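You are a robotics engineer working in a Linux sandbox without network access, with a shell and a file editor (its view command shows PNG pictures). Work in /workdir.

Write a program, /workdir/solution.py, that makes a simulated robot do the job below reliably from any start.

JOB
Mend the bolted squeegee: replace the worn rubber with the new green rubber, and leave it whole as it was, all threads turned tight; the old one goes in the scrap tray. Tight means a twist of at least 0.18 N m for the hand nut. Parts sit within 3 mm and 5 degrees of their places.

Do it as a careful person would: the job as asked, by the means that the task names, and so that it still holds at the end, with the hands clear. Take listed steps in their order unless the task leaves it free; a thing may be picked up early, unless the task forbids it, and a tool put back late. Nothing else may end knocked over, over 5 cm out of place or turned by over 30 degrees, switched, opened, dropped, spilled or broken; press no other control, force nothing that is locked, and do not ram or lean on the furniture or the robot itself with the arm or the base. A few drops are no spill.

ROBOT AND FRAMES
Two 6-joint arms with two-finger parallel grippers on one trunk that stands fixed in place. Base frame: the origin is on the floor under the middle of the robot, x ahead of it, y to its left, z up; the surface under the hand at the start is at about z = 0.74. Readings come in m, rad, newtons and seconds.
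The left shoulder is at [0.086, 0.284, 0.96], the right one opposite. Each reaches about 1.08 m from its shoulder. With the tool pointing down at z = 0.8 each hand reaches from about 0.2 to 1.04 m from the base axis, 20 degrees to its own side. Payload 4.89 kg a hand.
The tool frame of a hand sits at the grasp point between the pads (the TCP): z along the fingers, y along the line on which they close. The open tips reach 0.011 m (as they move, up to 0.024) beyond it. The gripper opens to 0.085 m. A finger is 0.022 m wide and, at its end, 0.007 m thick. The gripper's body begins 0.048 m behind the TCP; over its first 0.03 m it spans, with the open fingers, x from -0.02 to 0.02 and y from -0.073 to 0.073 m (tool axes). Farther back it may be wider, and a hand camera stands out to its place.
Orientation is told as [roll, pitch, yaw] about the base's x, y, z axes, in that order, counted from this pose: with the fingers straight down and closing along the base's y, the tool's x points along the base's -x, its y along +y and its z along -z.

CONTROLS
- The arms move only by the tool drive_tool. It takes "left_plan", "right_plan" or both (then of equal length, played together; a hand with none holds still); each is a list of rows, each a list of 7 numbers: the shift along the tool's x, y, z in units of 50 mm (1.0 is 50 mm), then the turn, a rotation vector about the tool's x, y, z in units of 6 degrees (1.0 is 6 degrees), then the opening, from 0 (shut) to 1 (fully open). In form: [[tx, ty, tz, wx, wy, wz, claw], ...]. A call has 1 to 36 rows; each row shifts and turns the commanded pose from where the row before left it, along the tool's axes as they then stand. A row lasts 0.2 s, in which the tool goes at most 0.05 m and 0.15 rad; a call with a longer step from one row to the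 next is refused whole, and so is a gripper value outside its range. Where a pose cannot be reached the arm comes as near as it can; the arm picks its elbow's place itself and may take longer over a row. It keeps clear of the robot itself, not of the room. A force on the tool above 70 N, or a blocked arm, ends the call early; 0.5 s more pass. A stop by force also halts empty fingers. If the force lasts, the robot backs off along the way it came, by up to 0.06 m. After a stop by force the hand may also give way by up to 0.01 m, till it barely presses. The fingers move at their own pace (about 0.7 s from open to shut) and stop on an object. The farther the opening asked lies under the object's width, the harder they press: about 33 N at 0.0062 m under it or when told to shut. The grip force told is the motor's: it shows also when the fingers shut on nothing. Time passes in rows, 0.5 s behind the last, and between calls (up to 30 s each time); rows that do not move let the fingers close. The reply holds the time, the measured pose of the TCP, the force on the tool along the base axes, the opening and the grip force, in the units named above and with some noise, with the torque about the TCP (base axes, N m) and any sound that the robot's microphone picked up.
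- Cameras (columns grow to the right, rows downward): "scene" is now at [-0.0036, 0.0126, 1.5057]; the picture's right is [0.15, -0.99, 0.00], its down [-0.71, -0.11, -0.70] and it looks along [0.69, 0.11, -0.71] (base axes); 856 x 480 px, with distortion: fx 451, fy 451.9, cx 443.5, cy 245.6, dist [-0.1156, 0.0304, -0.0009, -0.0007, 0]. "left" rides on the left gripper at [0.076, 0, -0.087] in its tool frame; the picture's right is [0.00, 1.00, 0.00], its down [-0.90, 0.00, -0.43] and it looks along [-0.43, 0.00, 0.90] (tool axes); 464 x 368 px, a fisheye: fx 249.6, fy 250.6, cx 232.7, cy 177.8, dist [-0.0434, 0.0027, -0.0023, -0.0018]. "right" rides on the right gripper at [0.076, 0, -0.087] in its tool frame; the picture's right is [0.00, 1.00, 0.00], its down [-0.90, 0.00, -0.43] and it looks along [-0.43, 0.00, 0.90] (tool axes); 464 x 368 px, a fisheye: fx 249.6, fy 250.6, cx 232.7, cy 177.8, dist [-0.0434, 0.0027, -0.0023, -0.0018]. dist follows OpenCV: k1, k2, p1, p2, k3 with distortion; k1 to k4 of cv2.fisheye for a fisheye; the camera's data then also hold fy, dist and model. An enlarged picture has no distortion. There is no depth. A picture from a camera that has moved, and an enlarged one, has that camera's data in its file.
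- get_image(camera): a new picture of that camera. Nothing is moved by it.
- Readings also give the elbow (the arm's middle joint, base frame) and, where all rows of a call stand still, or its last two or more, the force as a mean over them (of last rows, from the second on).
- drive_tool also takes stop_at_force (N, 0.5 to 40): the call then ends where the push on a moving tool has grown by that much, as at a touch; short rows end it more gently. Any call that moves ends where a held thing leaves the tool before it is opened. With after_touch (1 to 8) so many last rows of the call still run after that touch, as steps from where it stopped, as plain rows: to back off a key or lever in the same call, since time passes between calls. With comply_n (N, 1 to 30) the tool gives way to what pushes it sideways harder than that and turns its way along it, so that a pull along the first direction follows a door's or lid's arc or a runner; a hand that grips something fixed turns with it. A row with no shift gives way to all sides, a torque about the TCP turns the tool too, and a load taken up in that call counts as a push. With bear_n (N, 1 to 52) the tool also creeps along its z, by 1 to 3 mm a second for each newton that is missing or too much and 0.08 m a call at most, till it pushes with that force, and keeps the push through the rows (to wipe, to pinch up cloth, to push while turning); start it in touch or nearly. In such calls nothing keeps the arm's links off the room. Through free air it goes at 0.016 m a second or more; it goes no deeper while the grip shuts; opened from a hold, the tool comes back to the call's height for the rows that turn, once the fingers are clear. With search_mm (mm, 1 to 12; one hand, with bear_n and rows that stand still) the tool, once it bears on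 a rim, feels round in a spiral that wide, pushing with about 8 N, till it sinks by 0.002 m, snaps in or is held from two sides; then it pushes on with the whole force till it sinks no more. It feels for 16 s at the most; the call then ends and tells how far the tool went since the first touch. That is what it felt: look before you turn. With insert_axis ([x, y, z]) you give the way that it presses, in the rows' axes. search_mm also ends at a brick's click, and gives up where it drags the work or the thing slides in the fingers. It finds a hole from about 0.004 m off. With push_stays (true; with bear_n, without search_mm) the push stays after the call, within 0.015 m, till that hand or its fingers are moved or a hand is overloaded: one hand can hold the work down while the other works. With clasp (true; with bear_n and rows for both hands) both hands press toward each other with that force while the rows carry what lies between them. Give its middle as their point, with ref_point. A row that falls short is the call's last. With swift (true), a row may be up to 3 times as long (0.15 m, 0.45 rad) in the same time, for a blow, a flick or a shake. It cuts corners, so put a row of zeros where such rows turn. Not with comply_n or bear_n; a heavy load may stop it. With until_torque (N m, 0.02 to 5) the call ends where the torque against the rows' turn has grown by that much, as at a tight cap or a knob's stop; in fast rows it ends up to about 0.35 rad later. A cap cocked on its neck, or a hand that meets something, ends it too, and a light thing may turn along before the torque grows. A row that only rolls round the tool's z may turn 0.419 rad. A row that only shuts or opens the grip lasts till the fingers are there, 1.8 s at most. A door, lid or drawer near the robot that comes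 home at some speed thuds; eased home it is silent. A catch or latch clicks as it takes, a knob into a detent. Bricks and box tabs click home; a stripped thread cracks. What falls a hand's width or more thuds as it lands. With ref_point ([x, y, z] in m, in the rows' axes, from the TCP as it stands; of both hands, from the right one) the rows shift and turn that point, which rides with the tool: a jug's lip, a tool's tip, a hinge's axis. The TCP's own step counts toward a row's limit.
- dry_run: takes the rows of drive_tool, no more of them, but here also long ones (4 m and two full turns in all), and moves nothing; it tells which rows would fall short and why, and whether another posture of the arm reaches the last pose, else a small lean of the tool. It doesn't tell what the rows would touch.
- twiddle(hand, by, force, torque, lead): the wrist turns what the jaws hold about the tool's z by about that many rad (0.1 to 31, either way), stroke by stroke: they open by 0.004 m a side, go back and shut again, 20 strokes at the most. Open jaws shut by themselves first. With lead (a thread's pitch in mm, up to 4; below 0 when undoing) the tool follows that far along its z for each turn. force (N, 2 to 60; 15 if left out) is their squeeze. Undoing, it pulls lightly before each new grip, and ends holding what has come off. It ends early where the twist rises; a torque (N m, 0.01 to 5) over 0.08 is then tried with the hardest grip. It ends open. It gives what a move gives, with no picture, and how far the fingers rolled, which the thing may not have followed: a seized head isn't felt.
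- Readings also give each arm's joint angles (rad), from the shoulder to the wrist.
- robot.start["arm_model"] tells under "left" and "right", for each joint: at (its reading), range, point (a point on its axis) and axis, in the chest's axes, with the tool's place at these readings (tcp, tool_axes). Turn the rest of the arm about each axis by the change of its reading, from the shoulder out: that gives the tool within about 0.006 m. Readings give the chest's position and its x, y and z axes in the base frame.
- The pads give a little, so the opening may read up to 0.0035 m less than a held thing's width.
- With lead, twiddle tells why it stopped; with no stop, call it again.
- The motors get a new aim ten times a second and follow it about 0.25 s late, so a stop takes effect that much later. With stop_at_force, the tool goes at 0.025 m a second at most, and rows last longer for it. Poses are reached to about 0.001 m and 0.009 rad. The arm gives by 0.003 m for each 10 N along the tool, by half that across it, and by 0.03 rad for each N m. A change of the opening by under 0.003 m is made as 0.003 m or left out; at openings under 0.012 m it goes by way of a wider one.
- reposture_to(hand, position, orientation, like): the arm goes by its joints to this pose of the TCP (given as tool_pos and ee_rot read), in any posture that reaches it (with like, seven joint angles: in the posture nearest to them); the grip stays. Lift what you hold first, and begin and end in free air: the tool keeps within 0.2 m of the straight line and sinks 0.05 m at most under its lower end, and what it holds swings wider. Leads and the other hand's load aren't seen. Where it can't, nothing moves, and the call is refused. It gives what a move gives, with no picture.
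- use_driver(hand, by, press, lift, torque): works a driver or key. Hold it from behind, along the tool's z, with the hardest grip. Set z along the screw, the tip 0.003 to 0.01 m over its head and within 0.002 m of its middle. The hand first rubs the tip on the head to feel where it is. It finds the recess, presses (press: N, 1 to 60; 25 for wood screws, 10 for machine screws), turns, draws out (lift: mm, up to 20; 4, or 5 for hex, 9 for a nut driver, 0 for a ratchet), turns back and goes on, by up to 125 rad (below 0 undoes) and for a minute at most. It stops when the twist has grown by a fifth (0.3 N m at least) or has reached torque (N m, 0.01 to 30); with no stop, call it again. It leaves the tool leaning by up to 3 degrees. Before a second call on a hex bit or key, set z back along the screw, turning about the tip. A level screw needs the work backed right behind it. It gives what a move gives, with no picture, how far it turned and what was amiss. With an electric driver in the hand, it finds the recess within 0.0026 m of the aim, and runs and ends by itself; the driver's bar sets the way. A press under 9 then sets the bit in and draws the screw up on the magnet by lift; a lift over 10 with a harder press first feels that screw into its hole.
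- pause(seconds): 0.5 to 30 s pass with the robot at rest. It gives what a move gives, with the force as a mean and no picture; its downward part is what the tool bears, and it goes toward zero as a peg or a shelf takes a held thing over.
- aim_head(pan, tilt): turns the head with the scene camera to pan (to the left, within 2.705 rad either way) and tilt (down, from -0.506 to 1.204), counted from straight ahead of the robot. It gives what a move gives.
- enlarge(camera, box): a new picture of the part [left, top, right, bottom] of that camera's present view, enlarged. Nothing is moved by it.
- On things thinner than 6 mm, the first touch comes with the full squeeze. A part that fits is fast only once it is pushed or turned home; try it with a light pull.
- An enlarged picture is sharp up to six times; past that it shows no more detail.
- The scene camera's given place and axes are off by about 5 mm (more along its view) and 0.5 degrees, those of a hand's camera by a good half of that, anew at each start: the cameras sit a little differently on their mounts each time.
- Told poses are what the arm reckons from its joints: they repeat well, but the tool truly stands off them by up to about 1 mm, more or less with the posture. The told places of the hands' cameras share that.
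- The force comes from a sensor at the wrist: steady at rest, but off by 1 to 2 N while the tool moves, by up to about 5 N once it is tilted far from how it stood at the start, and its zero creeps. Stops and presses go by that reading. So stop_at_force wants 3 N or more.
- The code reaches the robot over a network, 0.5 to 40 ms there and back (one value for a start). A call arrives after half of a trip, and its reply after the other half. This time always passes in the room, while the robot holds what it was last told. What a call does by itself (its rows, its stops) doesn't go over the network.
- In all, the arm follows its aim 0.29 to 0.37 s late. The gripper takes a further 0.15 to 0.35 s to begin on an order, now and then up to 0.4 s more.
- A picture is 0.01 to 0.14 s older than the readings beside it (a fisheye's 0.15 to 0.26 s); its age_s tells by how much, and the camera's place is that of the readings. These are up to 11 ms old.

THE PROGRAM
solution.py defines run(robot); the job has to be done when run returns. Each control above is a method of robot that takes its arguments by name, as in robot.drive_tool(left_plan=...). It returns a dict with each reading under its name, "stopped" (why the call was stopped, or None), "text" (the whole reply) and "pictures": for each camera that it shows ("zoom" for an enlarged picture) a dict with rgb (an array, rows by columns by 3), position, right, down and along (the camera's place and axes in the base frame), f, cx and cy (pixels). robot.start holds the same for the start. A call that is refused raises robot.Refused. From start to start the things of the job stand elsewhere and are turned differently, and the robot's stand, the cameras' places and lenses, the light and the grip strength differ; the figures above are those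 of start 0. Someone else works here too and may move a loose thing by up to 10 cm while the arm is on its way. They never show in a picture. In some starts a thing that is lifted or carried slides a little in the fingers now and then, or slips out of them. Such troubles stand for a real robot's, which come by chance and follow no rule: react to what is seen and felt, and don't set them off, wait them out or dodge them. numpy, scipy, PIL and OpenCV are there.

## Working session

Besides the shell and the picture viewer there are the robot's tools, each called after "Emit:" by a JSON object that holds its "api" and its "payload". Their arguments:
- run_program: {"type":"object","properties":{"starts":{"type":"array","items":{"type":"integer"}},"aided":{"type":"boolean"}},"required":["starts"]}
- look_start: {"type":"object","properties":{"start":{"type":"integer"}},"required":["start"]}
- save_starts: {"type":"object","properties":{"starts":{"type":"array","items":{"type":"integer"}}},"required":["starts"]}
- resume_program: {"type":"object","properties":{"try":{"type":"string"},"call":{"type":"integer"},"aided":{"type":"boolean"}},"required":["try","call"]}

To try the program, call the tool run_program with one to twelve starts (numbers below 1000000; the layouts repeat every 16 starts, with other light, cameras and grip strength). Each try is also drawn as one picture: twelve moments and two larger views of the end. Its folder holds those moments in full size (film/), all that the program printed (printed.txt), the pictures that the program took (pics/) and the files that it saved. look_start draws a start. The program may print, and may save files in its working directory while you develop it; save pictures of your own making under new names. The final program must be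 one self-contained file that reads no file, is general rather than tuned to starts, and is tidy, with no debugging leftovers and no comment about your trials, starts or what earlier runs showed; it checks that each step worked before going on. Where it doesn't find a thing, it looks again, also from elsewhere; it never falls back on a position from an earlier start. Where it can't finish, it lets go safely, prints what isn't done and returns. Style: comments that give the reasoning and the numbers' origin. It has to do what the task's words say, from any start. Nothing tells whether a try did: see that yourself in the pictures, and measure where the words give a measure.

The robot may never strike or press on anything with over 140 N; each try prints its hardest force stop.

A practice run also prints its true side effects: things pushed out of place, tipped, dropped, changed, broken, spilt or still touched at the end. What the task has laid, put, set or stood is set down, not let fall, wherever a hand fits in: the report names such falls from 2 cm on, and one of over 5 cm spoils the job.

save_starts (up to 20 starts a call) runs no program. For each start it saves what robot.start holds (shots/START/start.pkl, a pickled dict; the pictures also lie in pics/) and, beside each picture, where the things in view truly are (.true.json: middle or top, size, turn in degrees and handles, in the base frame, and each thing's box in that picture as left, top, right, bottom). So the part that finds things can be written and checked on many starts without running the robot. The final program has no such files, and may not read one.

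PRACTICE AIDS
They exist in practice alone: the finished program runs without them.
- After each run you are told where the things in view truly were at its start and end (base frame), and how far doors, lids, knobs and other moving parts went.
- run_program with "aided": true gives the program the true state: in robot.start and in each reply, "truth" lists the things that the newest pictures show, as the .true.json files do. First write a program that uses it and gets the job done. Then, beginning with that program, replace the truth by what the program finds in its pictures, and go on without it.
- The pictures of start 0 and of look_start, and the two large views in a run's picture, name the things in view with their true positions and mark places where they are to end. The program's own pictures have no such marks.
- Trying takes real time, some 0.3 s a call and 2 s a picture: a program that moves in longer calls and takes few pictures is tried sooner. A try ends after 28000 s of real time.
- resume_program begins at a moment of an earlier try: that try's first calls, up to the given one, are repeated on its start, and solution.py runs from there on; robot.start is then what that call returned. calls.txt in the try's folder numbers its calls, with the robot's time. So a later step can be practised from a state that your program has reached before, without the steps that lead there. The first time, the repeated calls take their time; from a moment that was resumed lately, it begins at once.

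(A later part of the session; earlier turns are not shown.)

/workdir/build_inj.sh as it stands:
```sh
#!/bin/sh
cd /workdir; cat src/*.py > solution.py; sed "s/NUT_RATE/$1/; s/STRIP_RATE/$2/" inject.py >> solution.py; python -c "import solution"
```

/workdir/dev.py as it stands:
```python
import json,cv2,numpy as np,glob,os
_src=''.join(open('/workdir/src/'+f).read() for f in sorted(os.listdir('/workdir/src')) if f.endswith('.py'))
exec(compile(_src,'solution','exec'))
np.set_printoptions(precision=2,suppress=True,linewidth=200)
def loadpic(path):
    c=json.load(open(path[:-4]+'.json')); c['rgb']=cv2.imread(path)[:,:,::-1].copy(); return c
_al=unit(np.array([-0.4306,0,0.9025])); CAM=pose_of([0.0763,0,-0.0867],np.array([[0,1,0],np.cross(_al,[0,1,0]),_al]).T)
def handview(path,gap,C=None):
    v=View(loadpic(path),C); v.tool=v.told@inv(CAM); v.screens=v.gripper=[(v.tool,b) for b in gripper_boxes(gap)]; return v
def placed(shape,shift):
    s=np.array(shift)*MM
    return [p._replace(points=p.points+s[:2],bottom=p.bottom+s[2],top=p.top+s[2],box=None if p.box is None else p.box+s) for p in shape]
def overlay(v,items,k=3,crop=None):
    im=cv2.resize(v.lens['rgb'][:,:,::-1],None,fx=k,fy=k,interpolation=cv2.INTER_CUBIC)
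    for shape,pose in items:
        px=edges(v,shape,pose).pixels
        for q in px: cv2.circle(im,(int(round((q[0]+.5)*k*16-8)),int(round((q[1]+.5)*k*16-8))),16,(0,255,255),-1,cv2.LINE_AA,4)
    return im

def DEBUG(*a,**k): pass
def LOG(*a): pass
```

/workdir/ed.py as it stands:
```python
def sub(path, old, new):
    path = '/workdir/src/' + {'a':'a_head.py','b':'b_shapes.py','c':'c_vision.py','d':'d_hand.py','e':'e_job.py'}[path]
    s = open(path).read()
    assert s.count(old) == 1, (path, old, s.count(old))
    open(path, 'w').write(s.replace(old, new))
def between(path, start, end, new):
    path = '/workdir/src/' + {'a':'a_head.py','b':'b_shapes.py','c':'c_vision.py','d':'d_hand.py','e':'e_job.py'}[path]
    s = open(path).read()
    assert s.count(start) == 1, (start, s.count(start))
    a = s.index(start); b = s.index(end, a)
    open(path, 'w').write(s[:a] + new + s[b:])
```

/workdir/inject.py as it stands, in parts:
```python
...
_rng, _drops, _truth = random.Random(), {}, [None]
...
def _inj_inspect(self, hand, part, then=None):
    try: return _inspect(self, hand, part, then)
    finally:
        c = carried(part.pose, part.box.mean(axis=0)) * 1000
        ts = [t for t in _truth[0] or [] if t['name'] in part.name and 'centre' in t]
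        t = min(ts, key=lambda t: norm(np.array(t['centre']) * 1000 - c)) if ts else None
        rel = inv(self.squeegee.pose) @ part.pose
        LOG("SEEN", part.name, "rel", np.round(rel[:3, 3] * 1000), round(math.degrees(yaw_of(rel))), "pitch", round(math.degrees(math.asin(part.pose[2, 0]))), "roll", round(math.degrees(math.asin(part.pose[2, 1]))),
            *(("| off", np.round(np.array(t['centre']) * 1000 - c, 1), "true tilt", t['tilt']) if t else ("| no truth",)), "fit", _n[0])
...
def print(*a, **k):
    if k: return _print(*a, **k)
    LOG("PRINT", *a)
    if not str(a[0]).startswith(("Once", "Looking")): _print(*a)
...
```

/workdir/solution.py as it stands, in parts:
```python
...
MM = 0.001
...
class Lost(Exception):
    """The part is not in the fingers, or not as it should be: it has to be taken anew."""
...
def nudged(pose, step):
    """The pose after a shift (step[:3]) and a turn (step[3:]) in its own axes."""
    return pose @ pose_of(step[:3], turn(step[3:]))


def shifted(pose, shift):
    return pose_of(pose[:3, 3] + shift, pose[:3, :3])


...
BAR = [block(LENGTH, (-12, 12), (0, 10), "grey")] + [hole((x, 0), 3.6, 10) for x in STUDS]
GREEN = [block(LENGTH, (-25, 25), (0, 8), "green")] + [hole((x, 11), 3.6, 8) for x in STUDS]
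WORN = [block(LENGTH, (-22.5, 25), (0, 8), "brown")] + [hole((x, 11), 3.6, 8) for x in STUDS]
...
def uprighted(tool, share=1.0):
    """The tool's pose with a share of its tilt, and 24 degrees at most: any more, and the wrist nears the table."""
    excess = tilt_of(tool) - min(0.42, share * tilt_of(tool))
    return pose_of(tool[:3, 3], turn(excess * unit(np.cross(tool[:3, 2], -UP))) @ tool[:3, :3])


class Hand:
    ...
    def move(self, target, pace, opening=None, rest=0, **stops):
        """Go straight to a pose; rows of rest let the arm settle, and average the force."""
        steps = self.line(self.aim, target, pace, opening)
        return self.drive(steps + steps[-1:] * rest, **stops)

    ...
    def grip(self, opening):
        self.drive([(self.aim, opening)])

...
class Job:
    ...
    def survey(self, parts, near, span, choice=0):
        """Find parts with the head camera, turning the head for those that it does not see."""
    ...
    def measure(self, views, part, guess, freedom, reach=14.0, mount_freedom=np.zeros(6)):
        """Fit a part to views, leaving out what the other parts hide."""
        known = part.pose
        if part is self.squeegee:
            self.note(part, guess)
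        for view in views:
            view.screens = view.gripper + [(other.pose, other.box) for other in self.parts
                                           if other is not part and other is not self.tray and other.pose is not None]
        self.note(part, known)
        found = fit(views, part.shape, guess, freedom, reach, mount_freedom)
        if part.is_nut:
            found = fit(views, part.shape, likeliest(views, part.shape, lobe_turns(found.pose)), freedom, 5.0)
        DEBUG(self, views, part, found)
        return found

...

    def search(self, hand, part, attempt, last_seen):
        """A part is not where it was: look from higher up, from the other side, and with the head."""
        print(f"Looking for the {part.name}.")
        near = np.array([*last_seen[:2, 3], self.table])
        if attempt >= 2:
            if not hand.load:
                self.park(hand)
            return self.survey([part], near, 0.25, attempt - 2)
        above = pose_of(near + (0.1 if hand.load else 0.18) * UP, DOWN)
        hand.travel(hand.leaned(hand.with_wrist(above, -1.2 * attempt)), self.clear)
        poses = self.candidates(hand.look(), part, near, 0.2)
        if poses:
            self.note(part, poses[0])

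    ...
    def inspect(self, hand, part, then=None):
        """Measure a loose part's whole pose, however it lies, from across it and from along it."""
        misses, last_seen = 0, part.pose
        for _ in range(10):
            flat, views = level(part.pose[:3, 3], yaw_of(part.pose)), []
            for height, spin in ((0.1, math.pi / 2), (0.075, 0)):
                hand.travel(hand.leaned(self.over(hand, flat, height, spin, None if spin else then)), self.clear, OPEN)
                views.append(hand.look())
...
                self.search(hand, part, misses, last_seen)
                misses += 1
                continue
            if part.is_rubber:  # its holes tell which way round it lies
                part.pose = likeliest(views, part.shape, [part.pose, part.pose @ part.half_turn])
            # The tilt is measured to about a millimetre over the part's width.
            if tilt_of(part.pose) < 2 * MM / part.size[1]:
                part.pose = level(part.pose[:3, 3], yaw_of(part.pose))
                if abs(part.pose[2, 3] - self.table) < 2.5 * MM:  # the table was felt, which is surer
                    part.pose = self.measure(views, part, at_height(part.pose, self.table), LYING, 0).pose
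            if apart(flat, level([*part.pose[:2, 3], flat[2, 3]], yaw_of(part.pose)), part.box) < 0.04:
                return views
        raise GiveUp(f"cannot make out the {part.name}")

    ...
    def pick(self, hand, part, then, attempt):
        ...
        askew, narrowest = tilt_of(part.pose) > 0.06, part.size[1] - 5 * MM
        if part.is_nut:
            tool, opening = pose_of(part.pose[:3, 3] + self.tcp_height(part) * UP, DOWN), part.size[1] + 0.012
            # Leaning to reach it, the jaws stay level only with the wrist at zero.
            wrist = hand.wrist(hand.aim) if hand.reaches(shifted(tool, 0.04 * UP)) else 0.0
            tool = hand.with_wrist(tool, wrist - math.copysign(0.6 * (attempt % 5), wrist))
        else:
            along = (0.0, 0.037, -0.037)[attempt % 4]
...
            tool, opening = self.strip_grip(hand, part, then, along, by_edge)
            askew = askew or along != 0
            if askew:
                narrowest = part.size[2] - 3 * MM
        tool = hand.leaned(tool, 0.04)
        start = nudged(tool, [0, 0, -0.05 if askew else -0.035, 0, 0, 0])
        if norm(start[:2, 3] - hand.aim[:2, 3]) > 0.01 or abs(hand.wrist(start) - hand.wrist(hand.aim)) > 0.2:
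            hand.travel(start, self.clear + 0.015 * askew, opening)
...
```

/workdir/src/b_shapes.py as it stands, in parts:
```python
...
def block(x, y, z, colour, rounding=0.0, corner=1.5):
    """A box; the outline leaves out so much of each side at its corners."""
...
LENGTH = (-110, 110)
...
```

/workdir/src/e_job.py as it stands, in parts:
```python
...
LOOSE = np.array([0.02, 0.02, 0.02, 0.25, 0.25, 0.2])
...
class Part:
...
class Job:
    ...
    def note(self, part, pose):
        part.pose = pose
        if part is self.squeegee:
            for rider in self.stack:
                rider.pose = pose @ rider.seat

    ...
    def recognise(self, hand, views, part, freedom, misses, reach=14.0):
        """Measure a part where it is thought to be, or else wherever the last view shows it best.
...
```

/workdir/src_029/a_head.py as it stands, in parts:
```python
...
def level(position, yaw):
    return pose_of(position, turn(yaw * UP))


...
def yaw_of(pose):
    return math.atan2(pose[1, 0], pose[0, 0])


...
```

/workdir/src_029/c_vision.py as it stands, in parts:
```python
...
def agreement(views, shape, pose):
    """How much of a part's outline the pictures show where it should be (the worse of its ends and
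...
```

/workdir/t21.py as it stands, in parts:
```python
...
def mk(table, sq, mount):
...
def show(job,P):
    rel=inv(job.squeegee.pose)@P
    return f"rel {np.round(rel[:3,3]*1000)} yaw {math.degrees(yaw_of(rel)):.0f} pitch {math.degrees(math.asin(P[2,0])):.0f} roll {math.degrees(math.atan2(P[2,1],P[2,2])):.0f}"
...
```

View /workdir/tmp/m.png

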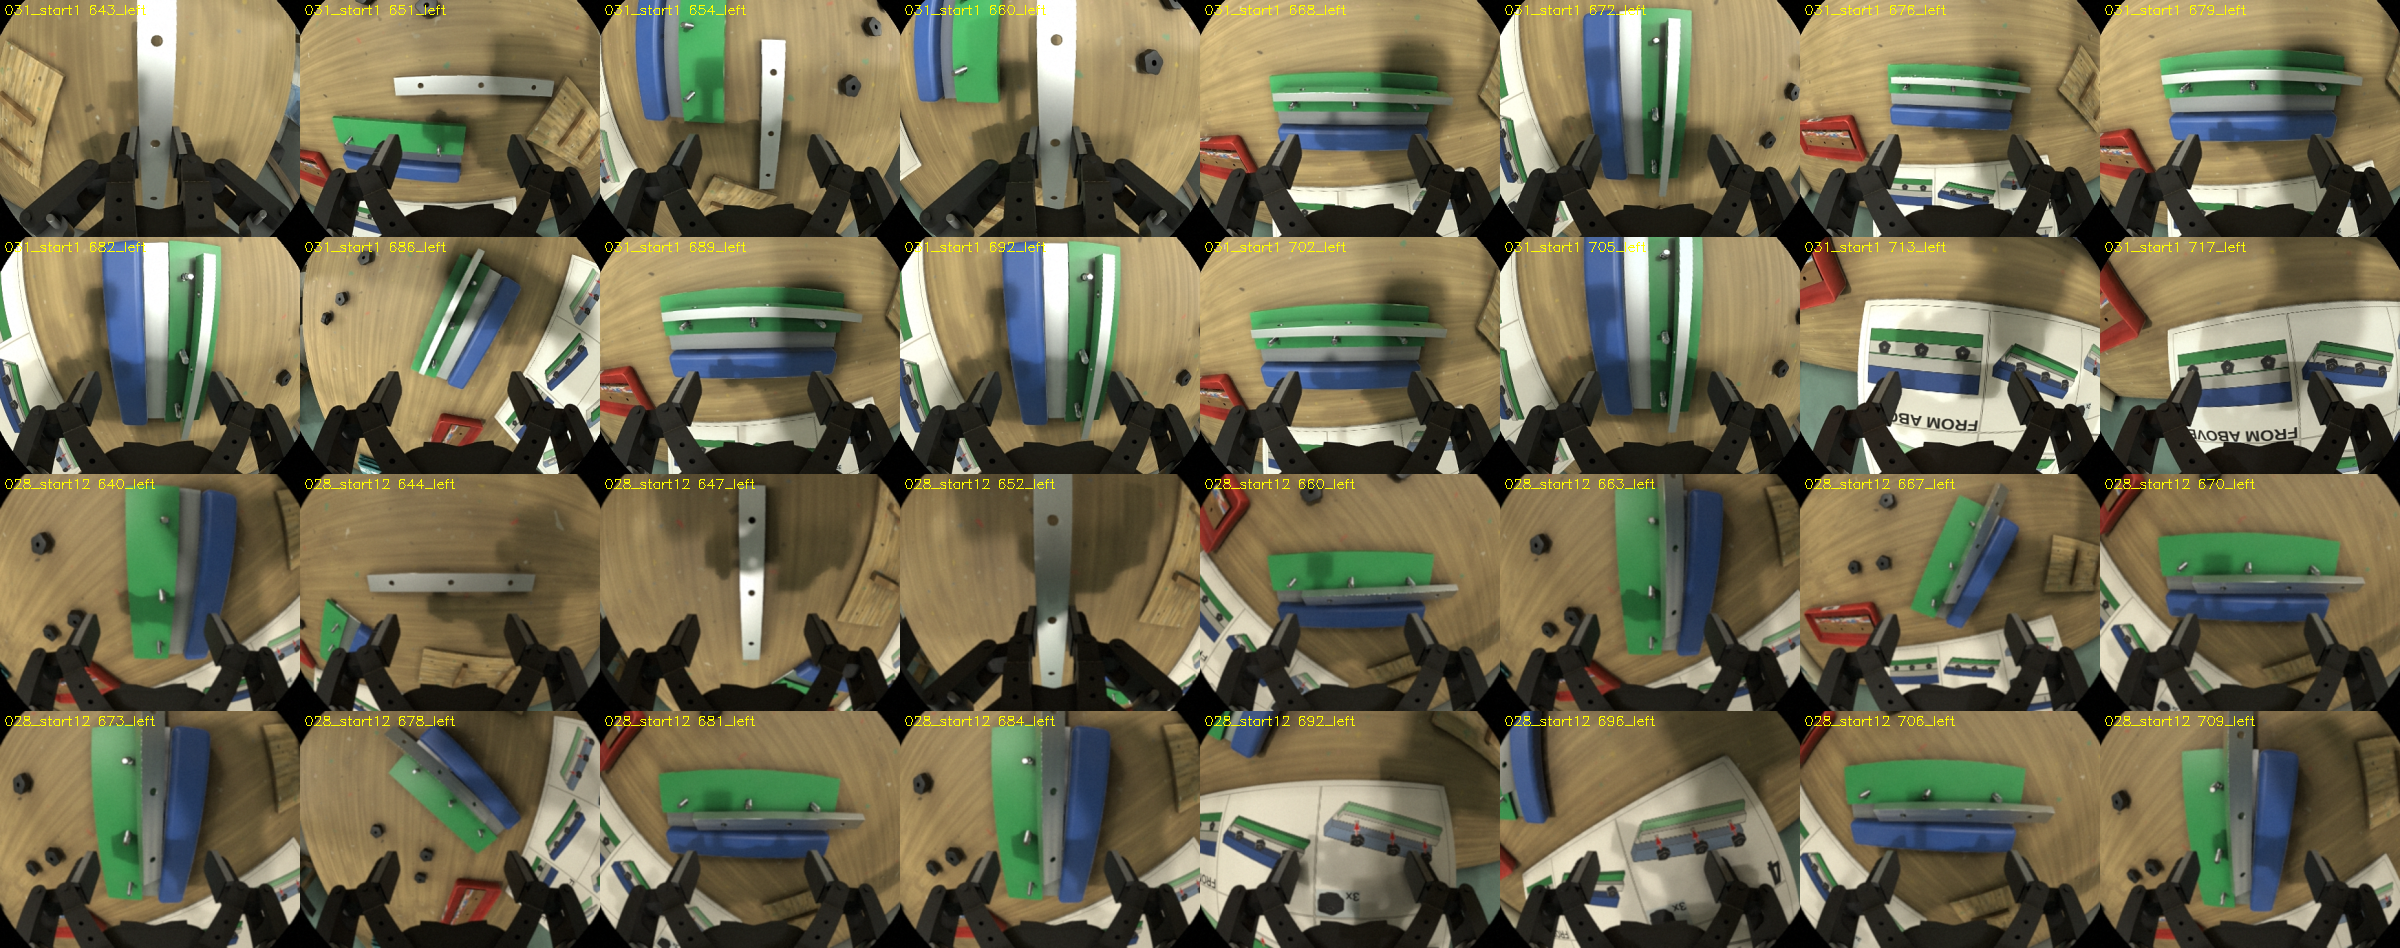

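```bash
cd /workdir && cat > t22.py <<'EOF'
from t21 import *
import dev
STANDING=[block(LENGTH,(-5,5),(0,24),"grey")]
for run,sq,mount,pairs in (
    ('029_start9',(724.12,151.17,-91.21),(-1.86,1.34,-2.32,-0.14,0.13,-0.33),[(612,616),(623,626),(633,636),(645,648),(656,659)]),
    ('031_start1',(879.84,220.42,-97.98),(-3.11,3.17,1.97,-0.34,-0.08,-0.15),[(668,672),(679,682),(689,692),(702,705),(651,654)]),
    ('028_start12',(823.23,105.15,-38.15),(-1.21,-0.92,-0.16,-0.18,0.1,0.01),[(660,663),(670,673),(681,684),(706,709),(644,647)])):
    job,h=mk(0.74,sq,mount)
    job.stack=[job.green]; job.note(job.squeegee,job.squeegee.pose)
    for pr in pairs:
        views=[handview(f'runs/{run}/pics/{k:03d}_left.png',0.085,h.mount_error) for k in pr]
        start=level([*views[-1].tool[:2,3],0.755],yaw_of(job.squeegee.pose))
        out=[]
        for part in (job.bar,Part('standing',STANDING)):
            job.bar.pose=None; part.pose=start
            t=time.time(); ok=job.recognise(h,views,part,LOOSE,0,30.0)
            sh=agreement(views,part.shape,part.pose)[0] if ok else 0
            out.append(f"{show(job,part.pose)} {sh:.2f}" if ok else 'no')
        print(run,pr,'| flat:',out[0],'| standing:',out[1],round(time.time()-t,1))
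EOF
python t22.py
```

```text
029_start9 (612, 616) | flat: no | standing: rel [ 0. -6. 14.] yaw 0 pitch -0 roll 2 1.00 0.1
029_start9 (623, 626) | flat: no | standing: rel [ 1. -7. 14.] yaw 0 pitch -0 roll 0 1.00 0.7
029_start9 (633, 636) | flat: no | standing: rel [ 0. -6. 14.] yaw 0 pitch -0 roll 1 1.00 0.9
029_start9 (645, 648) | flat: no | standing: rel [ 1. -6. 14.] yaw 0 pitch -0 roll 1 1.00 0.9
029_start9 (656, 659) | flat: no | standing: rel [ 0. -5. 14.] yaw 0 pitch -0 roll 2 1.00 0.8
031_start1 (668, 672) | flat: no | standing: rel [-14. -13.  15.] yaw -1 pitch -0 roll 0 1.00 0.7
031_start1 (679, 682) | flat: no | standing: rel [-14. -13.  15.] yaw -1 pitch 0 roll 0 1.00 0.8
031_start1 (689, 692) | flat: no | standing: rel [-14. -14.  15.] yaw -1 pitch -0 roll -1 1.00 0.6
031_start1 (702, 705) | flat: no | standing: rel [-14. -13.  15.] yaw -1 pitch 0 roll 0 1.00 0.7
031_start1 (651, 654) | flat: rel [-124.  -92.   -0.] yaw 4 pitch 0 roll -1 1.00 | standing: no 1.1
028_start12 (660, 663) | flat: no | standing: rel [135. 119.  28.] yaw -51 pitch -1 roll 139 0.99 0.6
028_start12 (670, 673) | flat: no | standing: no 1.1
028_start12 (681, 684) | flat: no | standing: no 1.2
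028_start12 (706, 709) | flat: no | standing: no 1.2
028_start12 (644, 647) | flat: rel [-257.  109.   -0.] yaw -52 pitch -0 roll 0 0.99 | standing: no 1.2
```

```bash
cd /workdir && cat > tmp/e3.py <<'EOF'
import sys; sys.path.insert(0,'/workdir')
from ed import *
sub('b','''GREEN = [block''','''STANDING_BAR = [block(LENGTH, (-5, 5), (0, 24), "grey")]  # the same on its narrow side
GREEN = [block''')
sub('e','''if other is not part and other is not self.tray and other.pose is not None]''','''if other.name not in (part.name, self.tray.name) and other.pose is not None]''')
sub('e','''    def search(self, hand, part, attempt, last_seen):''','''    def bar_stands(self, hand, views, near):
        """Whether the bar stands on its narrow side, as it may after a fall onto the studs; if so, note its pose."""
        standing = Part(self.bar.name, STANDING_BAR)
        standing.pose = near
        found = self.recognise(hand, views, standing, LOOSE, 0, 30.0) and standing.pose[2, 2] > 0.95
        if found:
            self.bar.pose = nudged(standing.pose, [0, 5 * MM, 12 * MM, math.pi / 2, 0, 0])
        return found

    def search(self, hand, part, attempt, last_seen):''')
sub('e','''            if not self.recognise(hand, views, part, LOOSE, misses, 14.0 if part.is_nut else 30.0):
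''','''            if not (self.recognise(hand, views, part, LOOSE, misses, 14.0 if part.is_nut else 30.0)
                    or part is self.bar and self.bar_stands(hand, views, flat)):
''')
sub('e','''self.survey([part], near, 0.25, attempt - 2)''','''self.survey([part], near, 0.12 + 0.02 * attempt, attempt - 2)''')
sub('e','''by_edge = abs(math.asin(part.pose[2, 1])) > (0.6 if attempt % 3 else 0.8)''','''by_edge = abs(part.pose[2, 1]) > math.sin(0.6 if attempt % 3 else 0.8)''')
sub('d','''and 24 degrees at most''','''and 27 degrees at most''')
sub('d','''min(0.42, share''','''min(0.47, share''')
EOF
python tmp/e3.py
sed -i 's/math.asin(part.pose\[2, 1\])/math.asin(np.clip(part.pose[2, 1], -1, 1))/' inject.py
cat > inject_bar.py <<'EOF'

# ---- practice only: the bar is dropped on the studs ----
_line_up, _bar_drops = Job.line_up, [0]
def _drop_line_up(self, part, taken):
    goal = _line_up(self, part, taken)
    hand = self.left
    if part is self.bar and _bar_drops[0] < 6:
        _bar_drops[0] += 1
        off = [_rng.uniform(-.02, .02), _rng.choice([-1, -1, 1]) * _rng.uniform(.003, .014), 0]
        hand.move(shifted(hand.aim, self.squeegee.pose[:3, :3] @ off), 0.01, rest=1)
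        hand.load = None
        hand.grip(0.04)
        hand.load = part
        raise Lost(f"INJ bar {np.round(np.array(off) * 1000)}")
    return goal
Job.line_up = _drop_line_up
EOF
./build_inj.sh 0 0; cat inject_bar.py >> solution.py; python -c "import solution"
```

```text
(no output)
```

Emit:
{"api": "run_program", "payload": {"starts": [1,9,12,4,6,15], "aided": true}}

```text
start 1: the program ran to its end; ended at 840 s after 448 calls; force stops 0; side effects: none; picture: runs/032_start1/film.png
truly, at the start (base frame, m): squeegee handle middle [0.904, 0.218, 0.758], turned -98.0 degrees; green rubber middle [0.911, 0.569, 0.765], turned -123.0 degrees; clamp bar middle [0.876, 0.222, 0.76], turned -98.0 degrees; hand nut middle [0.886, 0.297, 0.773], turned -98.0 degrees; hand nut middle [0.876, 0.222, 0.773], turned -98.0 degrees; hand nut middle [0.866, 0.148, 0.773], turned -98.0 degrees; worn rubber middle [0.865, 0.224, 0.751], turned -98.0 degrees; scrap tray top [0.97, -0.127, 0.744], turned -90.0 degrees; spares board middle [0.911, 0.569, 0.75], turned -123.0 degrees; scrap tray middle [0.97, -0.127, 0.755], turned -90.0 degrees
truly, at the end (base frame, m): squeegee handle middle [0.907, 0.217, 0.758], turned -97.0 degrees; green rubber middle [0.868, 0.222, 0.752], turned -97.0 degrees; clamp bar middle [0.821, 0.224, 0.752], turned -96.0 degrees; hand nut middle [0.699, 0.301, 0.748], turned 65.0 degrees; hand nut middle [0.699, 0.221, 0.748], turned 63.0 degrees; hand nut middle [0.699, 0.141, 0.748], turned 66.0 degrees; worn rubber middle [0.975, -0.13, 0.748], turned -90.0 degrees; scrap tray top [0.97, -0.127, 0.744], turned -90.0 degrees; folded teal t-shirt middle [0.755, -0.529, 0.792], turned -90.0 degrees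; folded teal t-shirt middle [0.762, -0.523, 0.771], turned -89.0 degrees; folded teal t-shirt middle [0.754, -0.531, 0.75], turned -91.0 degrees
Stopped: cannot make out the clamp bar.
Not done: put on the clamp bar.

start 9: the program ran to its end; ended at 1202 s after 662 calls; force stops 0; side effects: none; picture: runs/032_start9/film.png
truly, at the start (base frame, m): squeegee handle middle [0.733, 0.15, 0.758], turned -97.0 degrees; green rubber middle [0.94, 0.481, 0.765], turned -100.0 degrees; clamp bar middle [0.705, 0.154, 0.76], turned -97.0 degrees; hand nut middle [0.714, 0.228, 0.773], turned -97.0 degrees; hand nut middle [0.705, 0.154, 0.773], turned -97.0 degrees; hand nut middle [0.695, 0.079, 0.773], turned -97.0 degrees; worn rubber middle [0.694, 0.155, 0.751], turned -97.0 degrees; scrap tray top [0.939, -0.134, 0.744], turned -101.0 degrees
truly, at the end (base frame, m): squeegee handle middle [0.74, 0.153, 0.758], turned -96.0 degrees; green rubber middle [0.701, 0.158, 0.751], turned -96.0 degrees; clamp bar middle [0.711, 0.157, 0.76], turned -96.0 degrees; hand nut middle [0.53, 0.23, 0.748], turned 64.0 degrees; hand nut middle [0.53, 0.151, 0.748], turned 65.0 degrees; hand nut middle [0.529, 0.071, 0.748], turned 70.0 degrees; worn rubber middle [0.941, -0.136, 0.748], turned -101.0 degrees; scrap tray top [0.939, -0.134, 0.744], turned -101.0 degrees; folded teal t-shirt middle [0.705, -0.579, 0.792], turned -90.0 degrees; folded teal t-shirt middle [0.712, -0.573, 0.771], turned -89.0 degrees; folded teal t-shirt middle [0.704, -0.581, 0.75], turned -91.0 degrees; scrap tray middle [0.939, -0.134, 0.755], turned -101.0 degrees; spares board middle [0.94, 0.481, 0.75], turned -100.0 degrees; squeegee leaflet middle [1.14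, 0.15, 0.873], turned -90.0 degrees
The squeegee is mended.

start 12: the program ran to its end; ended at 1236 s after 711 calls; force stops 0; side effects: none; picture: runs/032_start12/film.png
truly, at the start (base frame, m): squeegee handle middle [0.842, 0.129, 0.758], turned -38.0 degrees; green rubber middle [0.891, 0.414, 0.765], turned -103.0 degrees; clamp bar middle [0.825, 0.106, 0.76], turned -38.0 degrees; hand nut middle [0.765, 0.152, 0.773], turned -38.0 degrees; hand nut middle [0.825, 0.106, 0.773], turned -38.0 degrees; hand nut middle [0.884, 0.06, 0.773], turned -38.0 degrees; worn rubber middle [0.818, 0.097, 0.751], turned -38.0 degrees; scrap tray top [0.9, -0.208, 0.744], turned -96.0 degrees; scrap tray middle [0.9, -0.208, 0.755], turned -96.0 degrees; spares board middle [0.891, 0.414, 0.75], turned -103.0 degrees
truly, at the end (base frame, m): squeegee handle middle [0.843, 0.131, 0.758], turned -37.0 degrees; green rubber middle [0.82, 0.1, 0.751], turned -37.0 degrees; clamp bar middle [0.826, 0.109, 0.76], turned -37.0 degrees; hand nut middle [0.6, 0.153, 0.748], turned 136.0 degrees; hand nut middle [0.649, 0.059, 0.748], turned 125.0 degrees; hand nut middle [0.664, -0.023, 0.748], turned 127.0 degrees; worn rubber middle [0.899, -0.209, 0.748], turned -96.0 degrees; scrap tray top [0.901, -0.208, 0.744], turned -96.0 degrees; squeegee leaflet middle [1.09, 0.1, 0.873], turned -90.0 degrees; folded teal t-shirt middle [0.655, -0.629, 0.792], turned -90.0 degrees; folded teal t-shirt middle [0.662, -0.623, 0.771], turned -89.0 degrees; folded teal t-shirt middle [0.654, -0.631, 0.75], turned -91.0 degrees; spares board middle [0.891, 0.414, 0.75], turned -103.0 degrees; scrap tray middle [0.901, -0.208, 0.755], turned -96.0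 degrees
The squeegee is mended.

start 4: the program ran to its end; ended at 1670 s after 930 calls; force stops 0; side effects: none; picture: runs/032_start4/film.png
truly, at the start (base frame, m): squeegee handle middle [0.775, 0.12, 0.758], turned -123.0 degrees; green rubber middle [0.847, 0.402, 0.765], turned -108.0 degrees; clamp bar middle [0.751, 0.136, 0.76], turned -123.0 degrees; hand nut middle [0.793, 0.198, 0.773], turned -123.0 degrees; hand nut middle [0.751, 0.136, 0.773], turned -123.0 degrees; hand nut middle [0.71, 0.073, 0.773], turned -123.0 degrees; worn rubber middle [0.742, 0.142, 0.751], turned -123.0 degrees; scrap tray top [0.825, -0.242, 0.744], turned -96.0 degrees; scrap tray middle [0.825, -0.242, 0.755], turned -96.0 degrees; spares board middle [0.847, 0.402, 0.75], turned -108.0 degrees
truly, at the end (base frame, m): squeegee handle middle [0.774, 0.117, 0.758], turned -121.0 degrees; green rubber middle [0.741, 0.137, 0.751], turned -121.0 degrees; clamp bar middle [0.772, 0.116, 0.759], turned -121.0 degrees; hand nut middle [0.571, 0.2, 0.748], turned 38.0 degrees; hand nut middle [0.571, 0.11, 0.748], turned 42.0 degrees; hand nut middle [0.571, 0.02, 0.748], turned 44.0 degrees; worn rubber middle [0.823, -0.246, 0.748], turned -96.0 degrees; scrap tray top [0.825, -0.242, 0.744], turned -96.0 degrees; folded teal t-shirt middle [0.655, -0.629, 0.792], turned -90.0 degrees; folded teal t-shirt middle [0.662, -0.623, 0.771], turned -89.0 degrees; folded teal t-shirt middle [0.654, -0.631, 0.75], turned -91.0 degrees; spares board middle [0.846, 0.402, 0.75], turned -108.0 degrees
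Stopped: cannot get the clamp bar to its place.
Not done: put on the clamp bar.

start 6: the program ran to its end; ended at 936 s after 524 calls; force stops 0; side effects: none; picture: runs/032_start6/film.png
truly, at the start (base frame, m): squeegee handle middle [0.762, 0.251, 0.758], turned -109.0 degrees; green rubber middle [0.871, 0.565, 0.765], turned -78.0 degrees; clamp bar middle [0.735, 0.26, 0.76], turned -109.0 degrees; hand nut middle [0.759, 0.331, 0.773], turned -109.0 degrees; hand nut middle [0.735, 0.26, 0.773], turned -109.0 degrees; hand nut middle [0.711, 0.189, 0.773], turned -109.0 degrees; worn rubber middle [0.724, 0.263, 0.751], turned -109.0 degrees; scrap tray top [0.88, -0.066, 0.744], turned -71.0 degrees; spares board middle [0.871, 0.565, 0.75], turned -78.0 degrees
truly, at the end (base frame, m): squeegee handle middle [0.764, 0.252, 0.758], turned -108.0 degrees; green rubber middle [0.727, 0.264, 0.751], turned -108.0 degrees; clamp bar middle [0.737, 0.261, 0.76], turned -108.0 degrees; hand nut middle [0.559, 0.33, 0.748], turned 57.0 degrees; hand nut middle [0.56, 0.249, 0.748], turned 57.0 degrees; hand nut middle [0.559, 0.17, 0.748], turned 56.0 degrees; worn rubber middle [0.881, -0.067, 0.748], turned -72.0 degrees; scrap tray top [0.88, -0.067, 0.744], turned -71.0 degrees; folded teal t-shirt middle [0.705, -0.479, 0.792], turned -90.0 degrees; folded teal t-shirt middle [0.712, -0.473, 0.771], turned -89.0 degrees; folded teal t-shirt middle [0.704, -0.481, 0.75], turned -91.0 degrees; spares board middle [0.871, 0.565, 0.75], turned -78.0 degrees; scrap tray middle [0.88, -0.067, 0.755], turned -71.0 degrees; squeegee leaflet middle [1.121, 0.24, 0.873], turned -96.0 degrees
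The squeegee is mended.

start 15: the program ran to its end; ended at 1228 s after 725 calls; force stops 0; side effects: none; picture: runs/032_start15/film.png
truly, at the start (base frame, m): squeegee handle middle [0.815, 0.215, 0.758], turned -137.0 degrees; green rubber middle [0.848, 0.57, 0.765], turned -112.0 degrees; clamp bar middle [0.796, 0.236, 0.76], turned -137.0 degrees; hand nut middle [0.851, 0.287, 0.773], turned -137.0 degrees; hand nut middle [0.796, 0.236, 0.773], turned -137.0 degrees; hand nut middle [0.741, 0.184, 0.773], turned -137.0 degrees; worn rubber middle [0.788, 0.244, 0.751], turned -137.0 degrees; scrap tray top [0.9, -0.121, 0.744], turned -92.0 degrees; spares board middle [0.848, 0.57, 0.75], turned -112.0 degrees; scrap tray middle [0.9, -0.121, 0.755], turned -92.0 degrees
truly, at the end (base frame, m): squeegee handle middle [0.82, 0.211, 0.758], turned -136.0 degrees; green rubber middle [0.792, 0.24, 0.751], turned -136.0 degrees; clamp bar middle [0.808, 0.203, 0.758], turned -136.0 degrees; hand nut middle [0.621, 0.29, 0.748], turned 31.0 degrees; hand nut middle [0.62, 0.201, 0.748], turned 30.0 degrees; hand nut middle [0.62, 0.11, 0.748], turned 26.0 degrees; worn rubber middle [0.902, -0.123, 0.748], turned -92.0 degrees; scrap tray top [0.9, -0.121, 0.744], turned -91.0 degrees; folded teal t-shirt middle [0.655, -0.529, 0.792], turned -90.0 degrees; folded teal t-shirt middle [0.662, -0.523, 0.771], turned -89.0 degrees; folded teal t-shirt middle [0.654, -0.531, 0.75], turned -91.0 degrees; spares board middle [0.848, 0.57, 0.75], turned -112.0 degrees
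Stopped: cannot get the clamp bar to its place.
Not done: put on the clamp bar.
```

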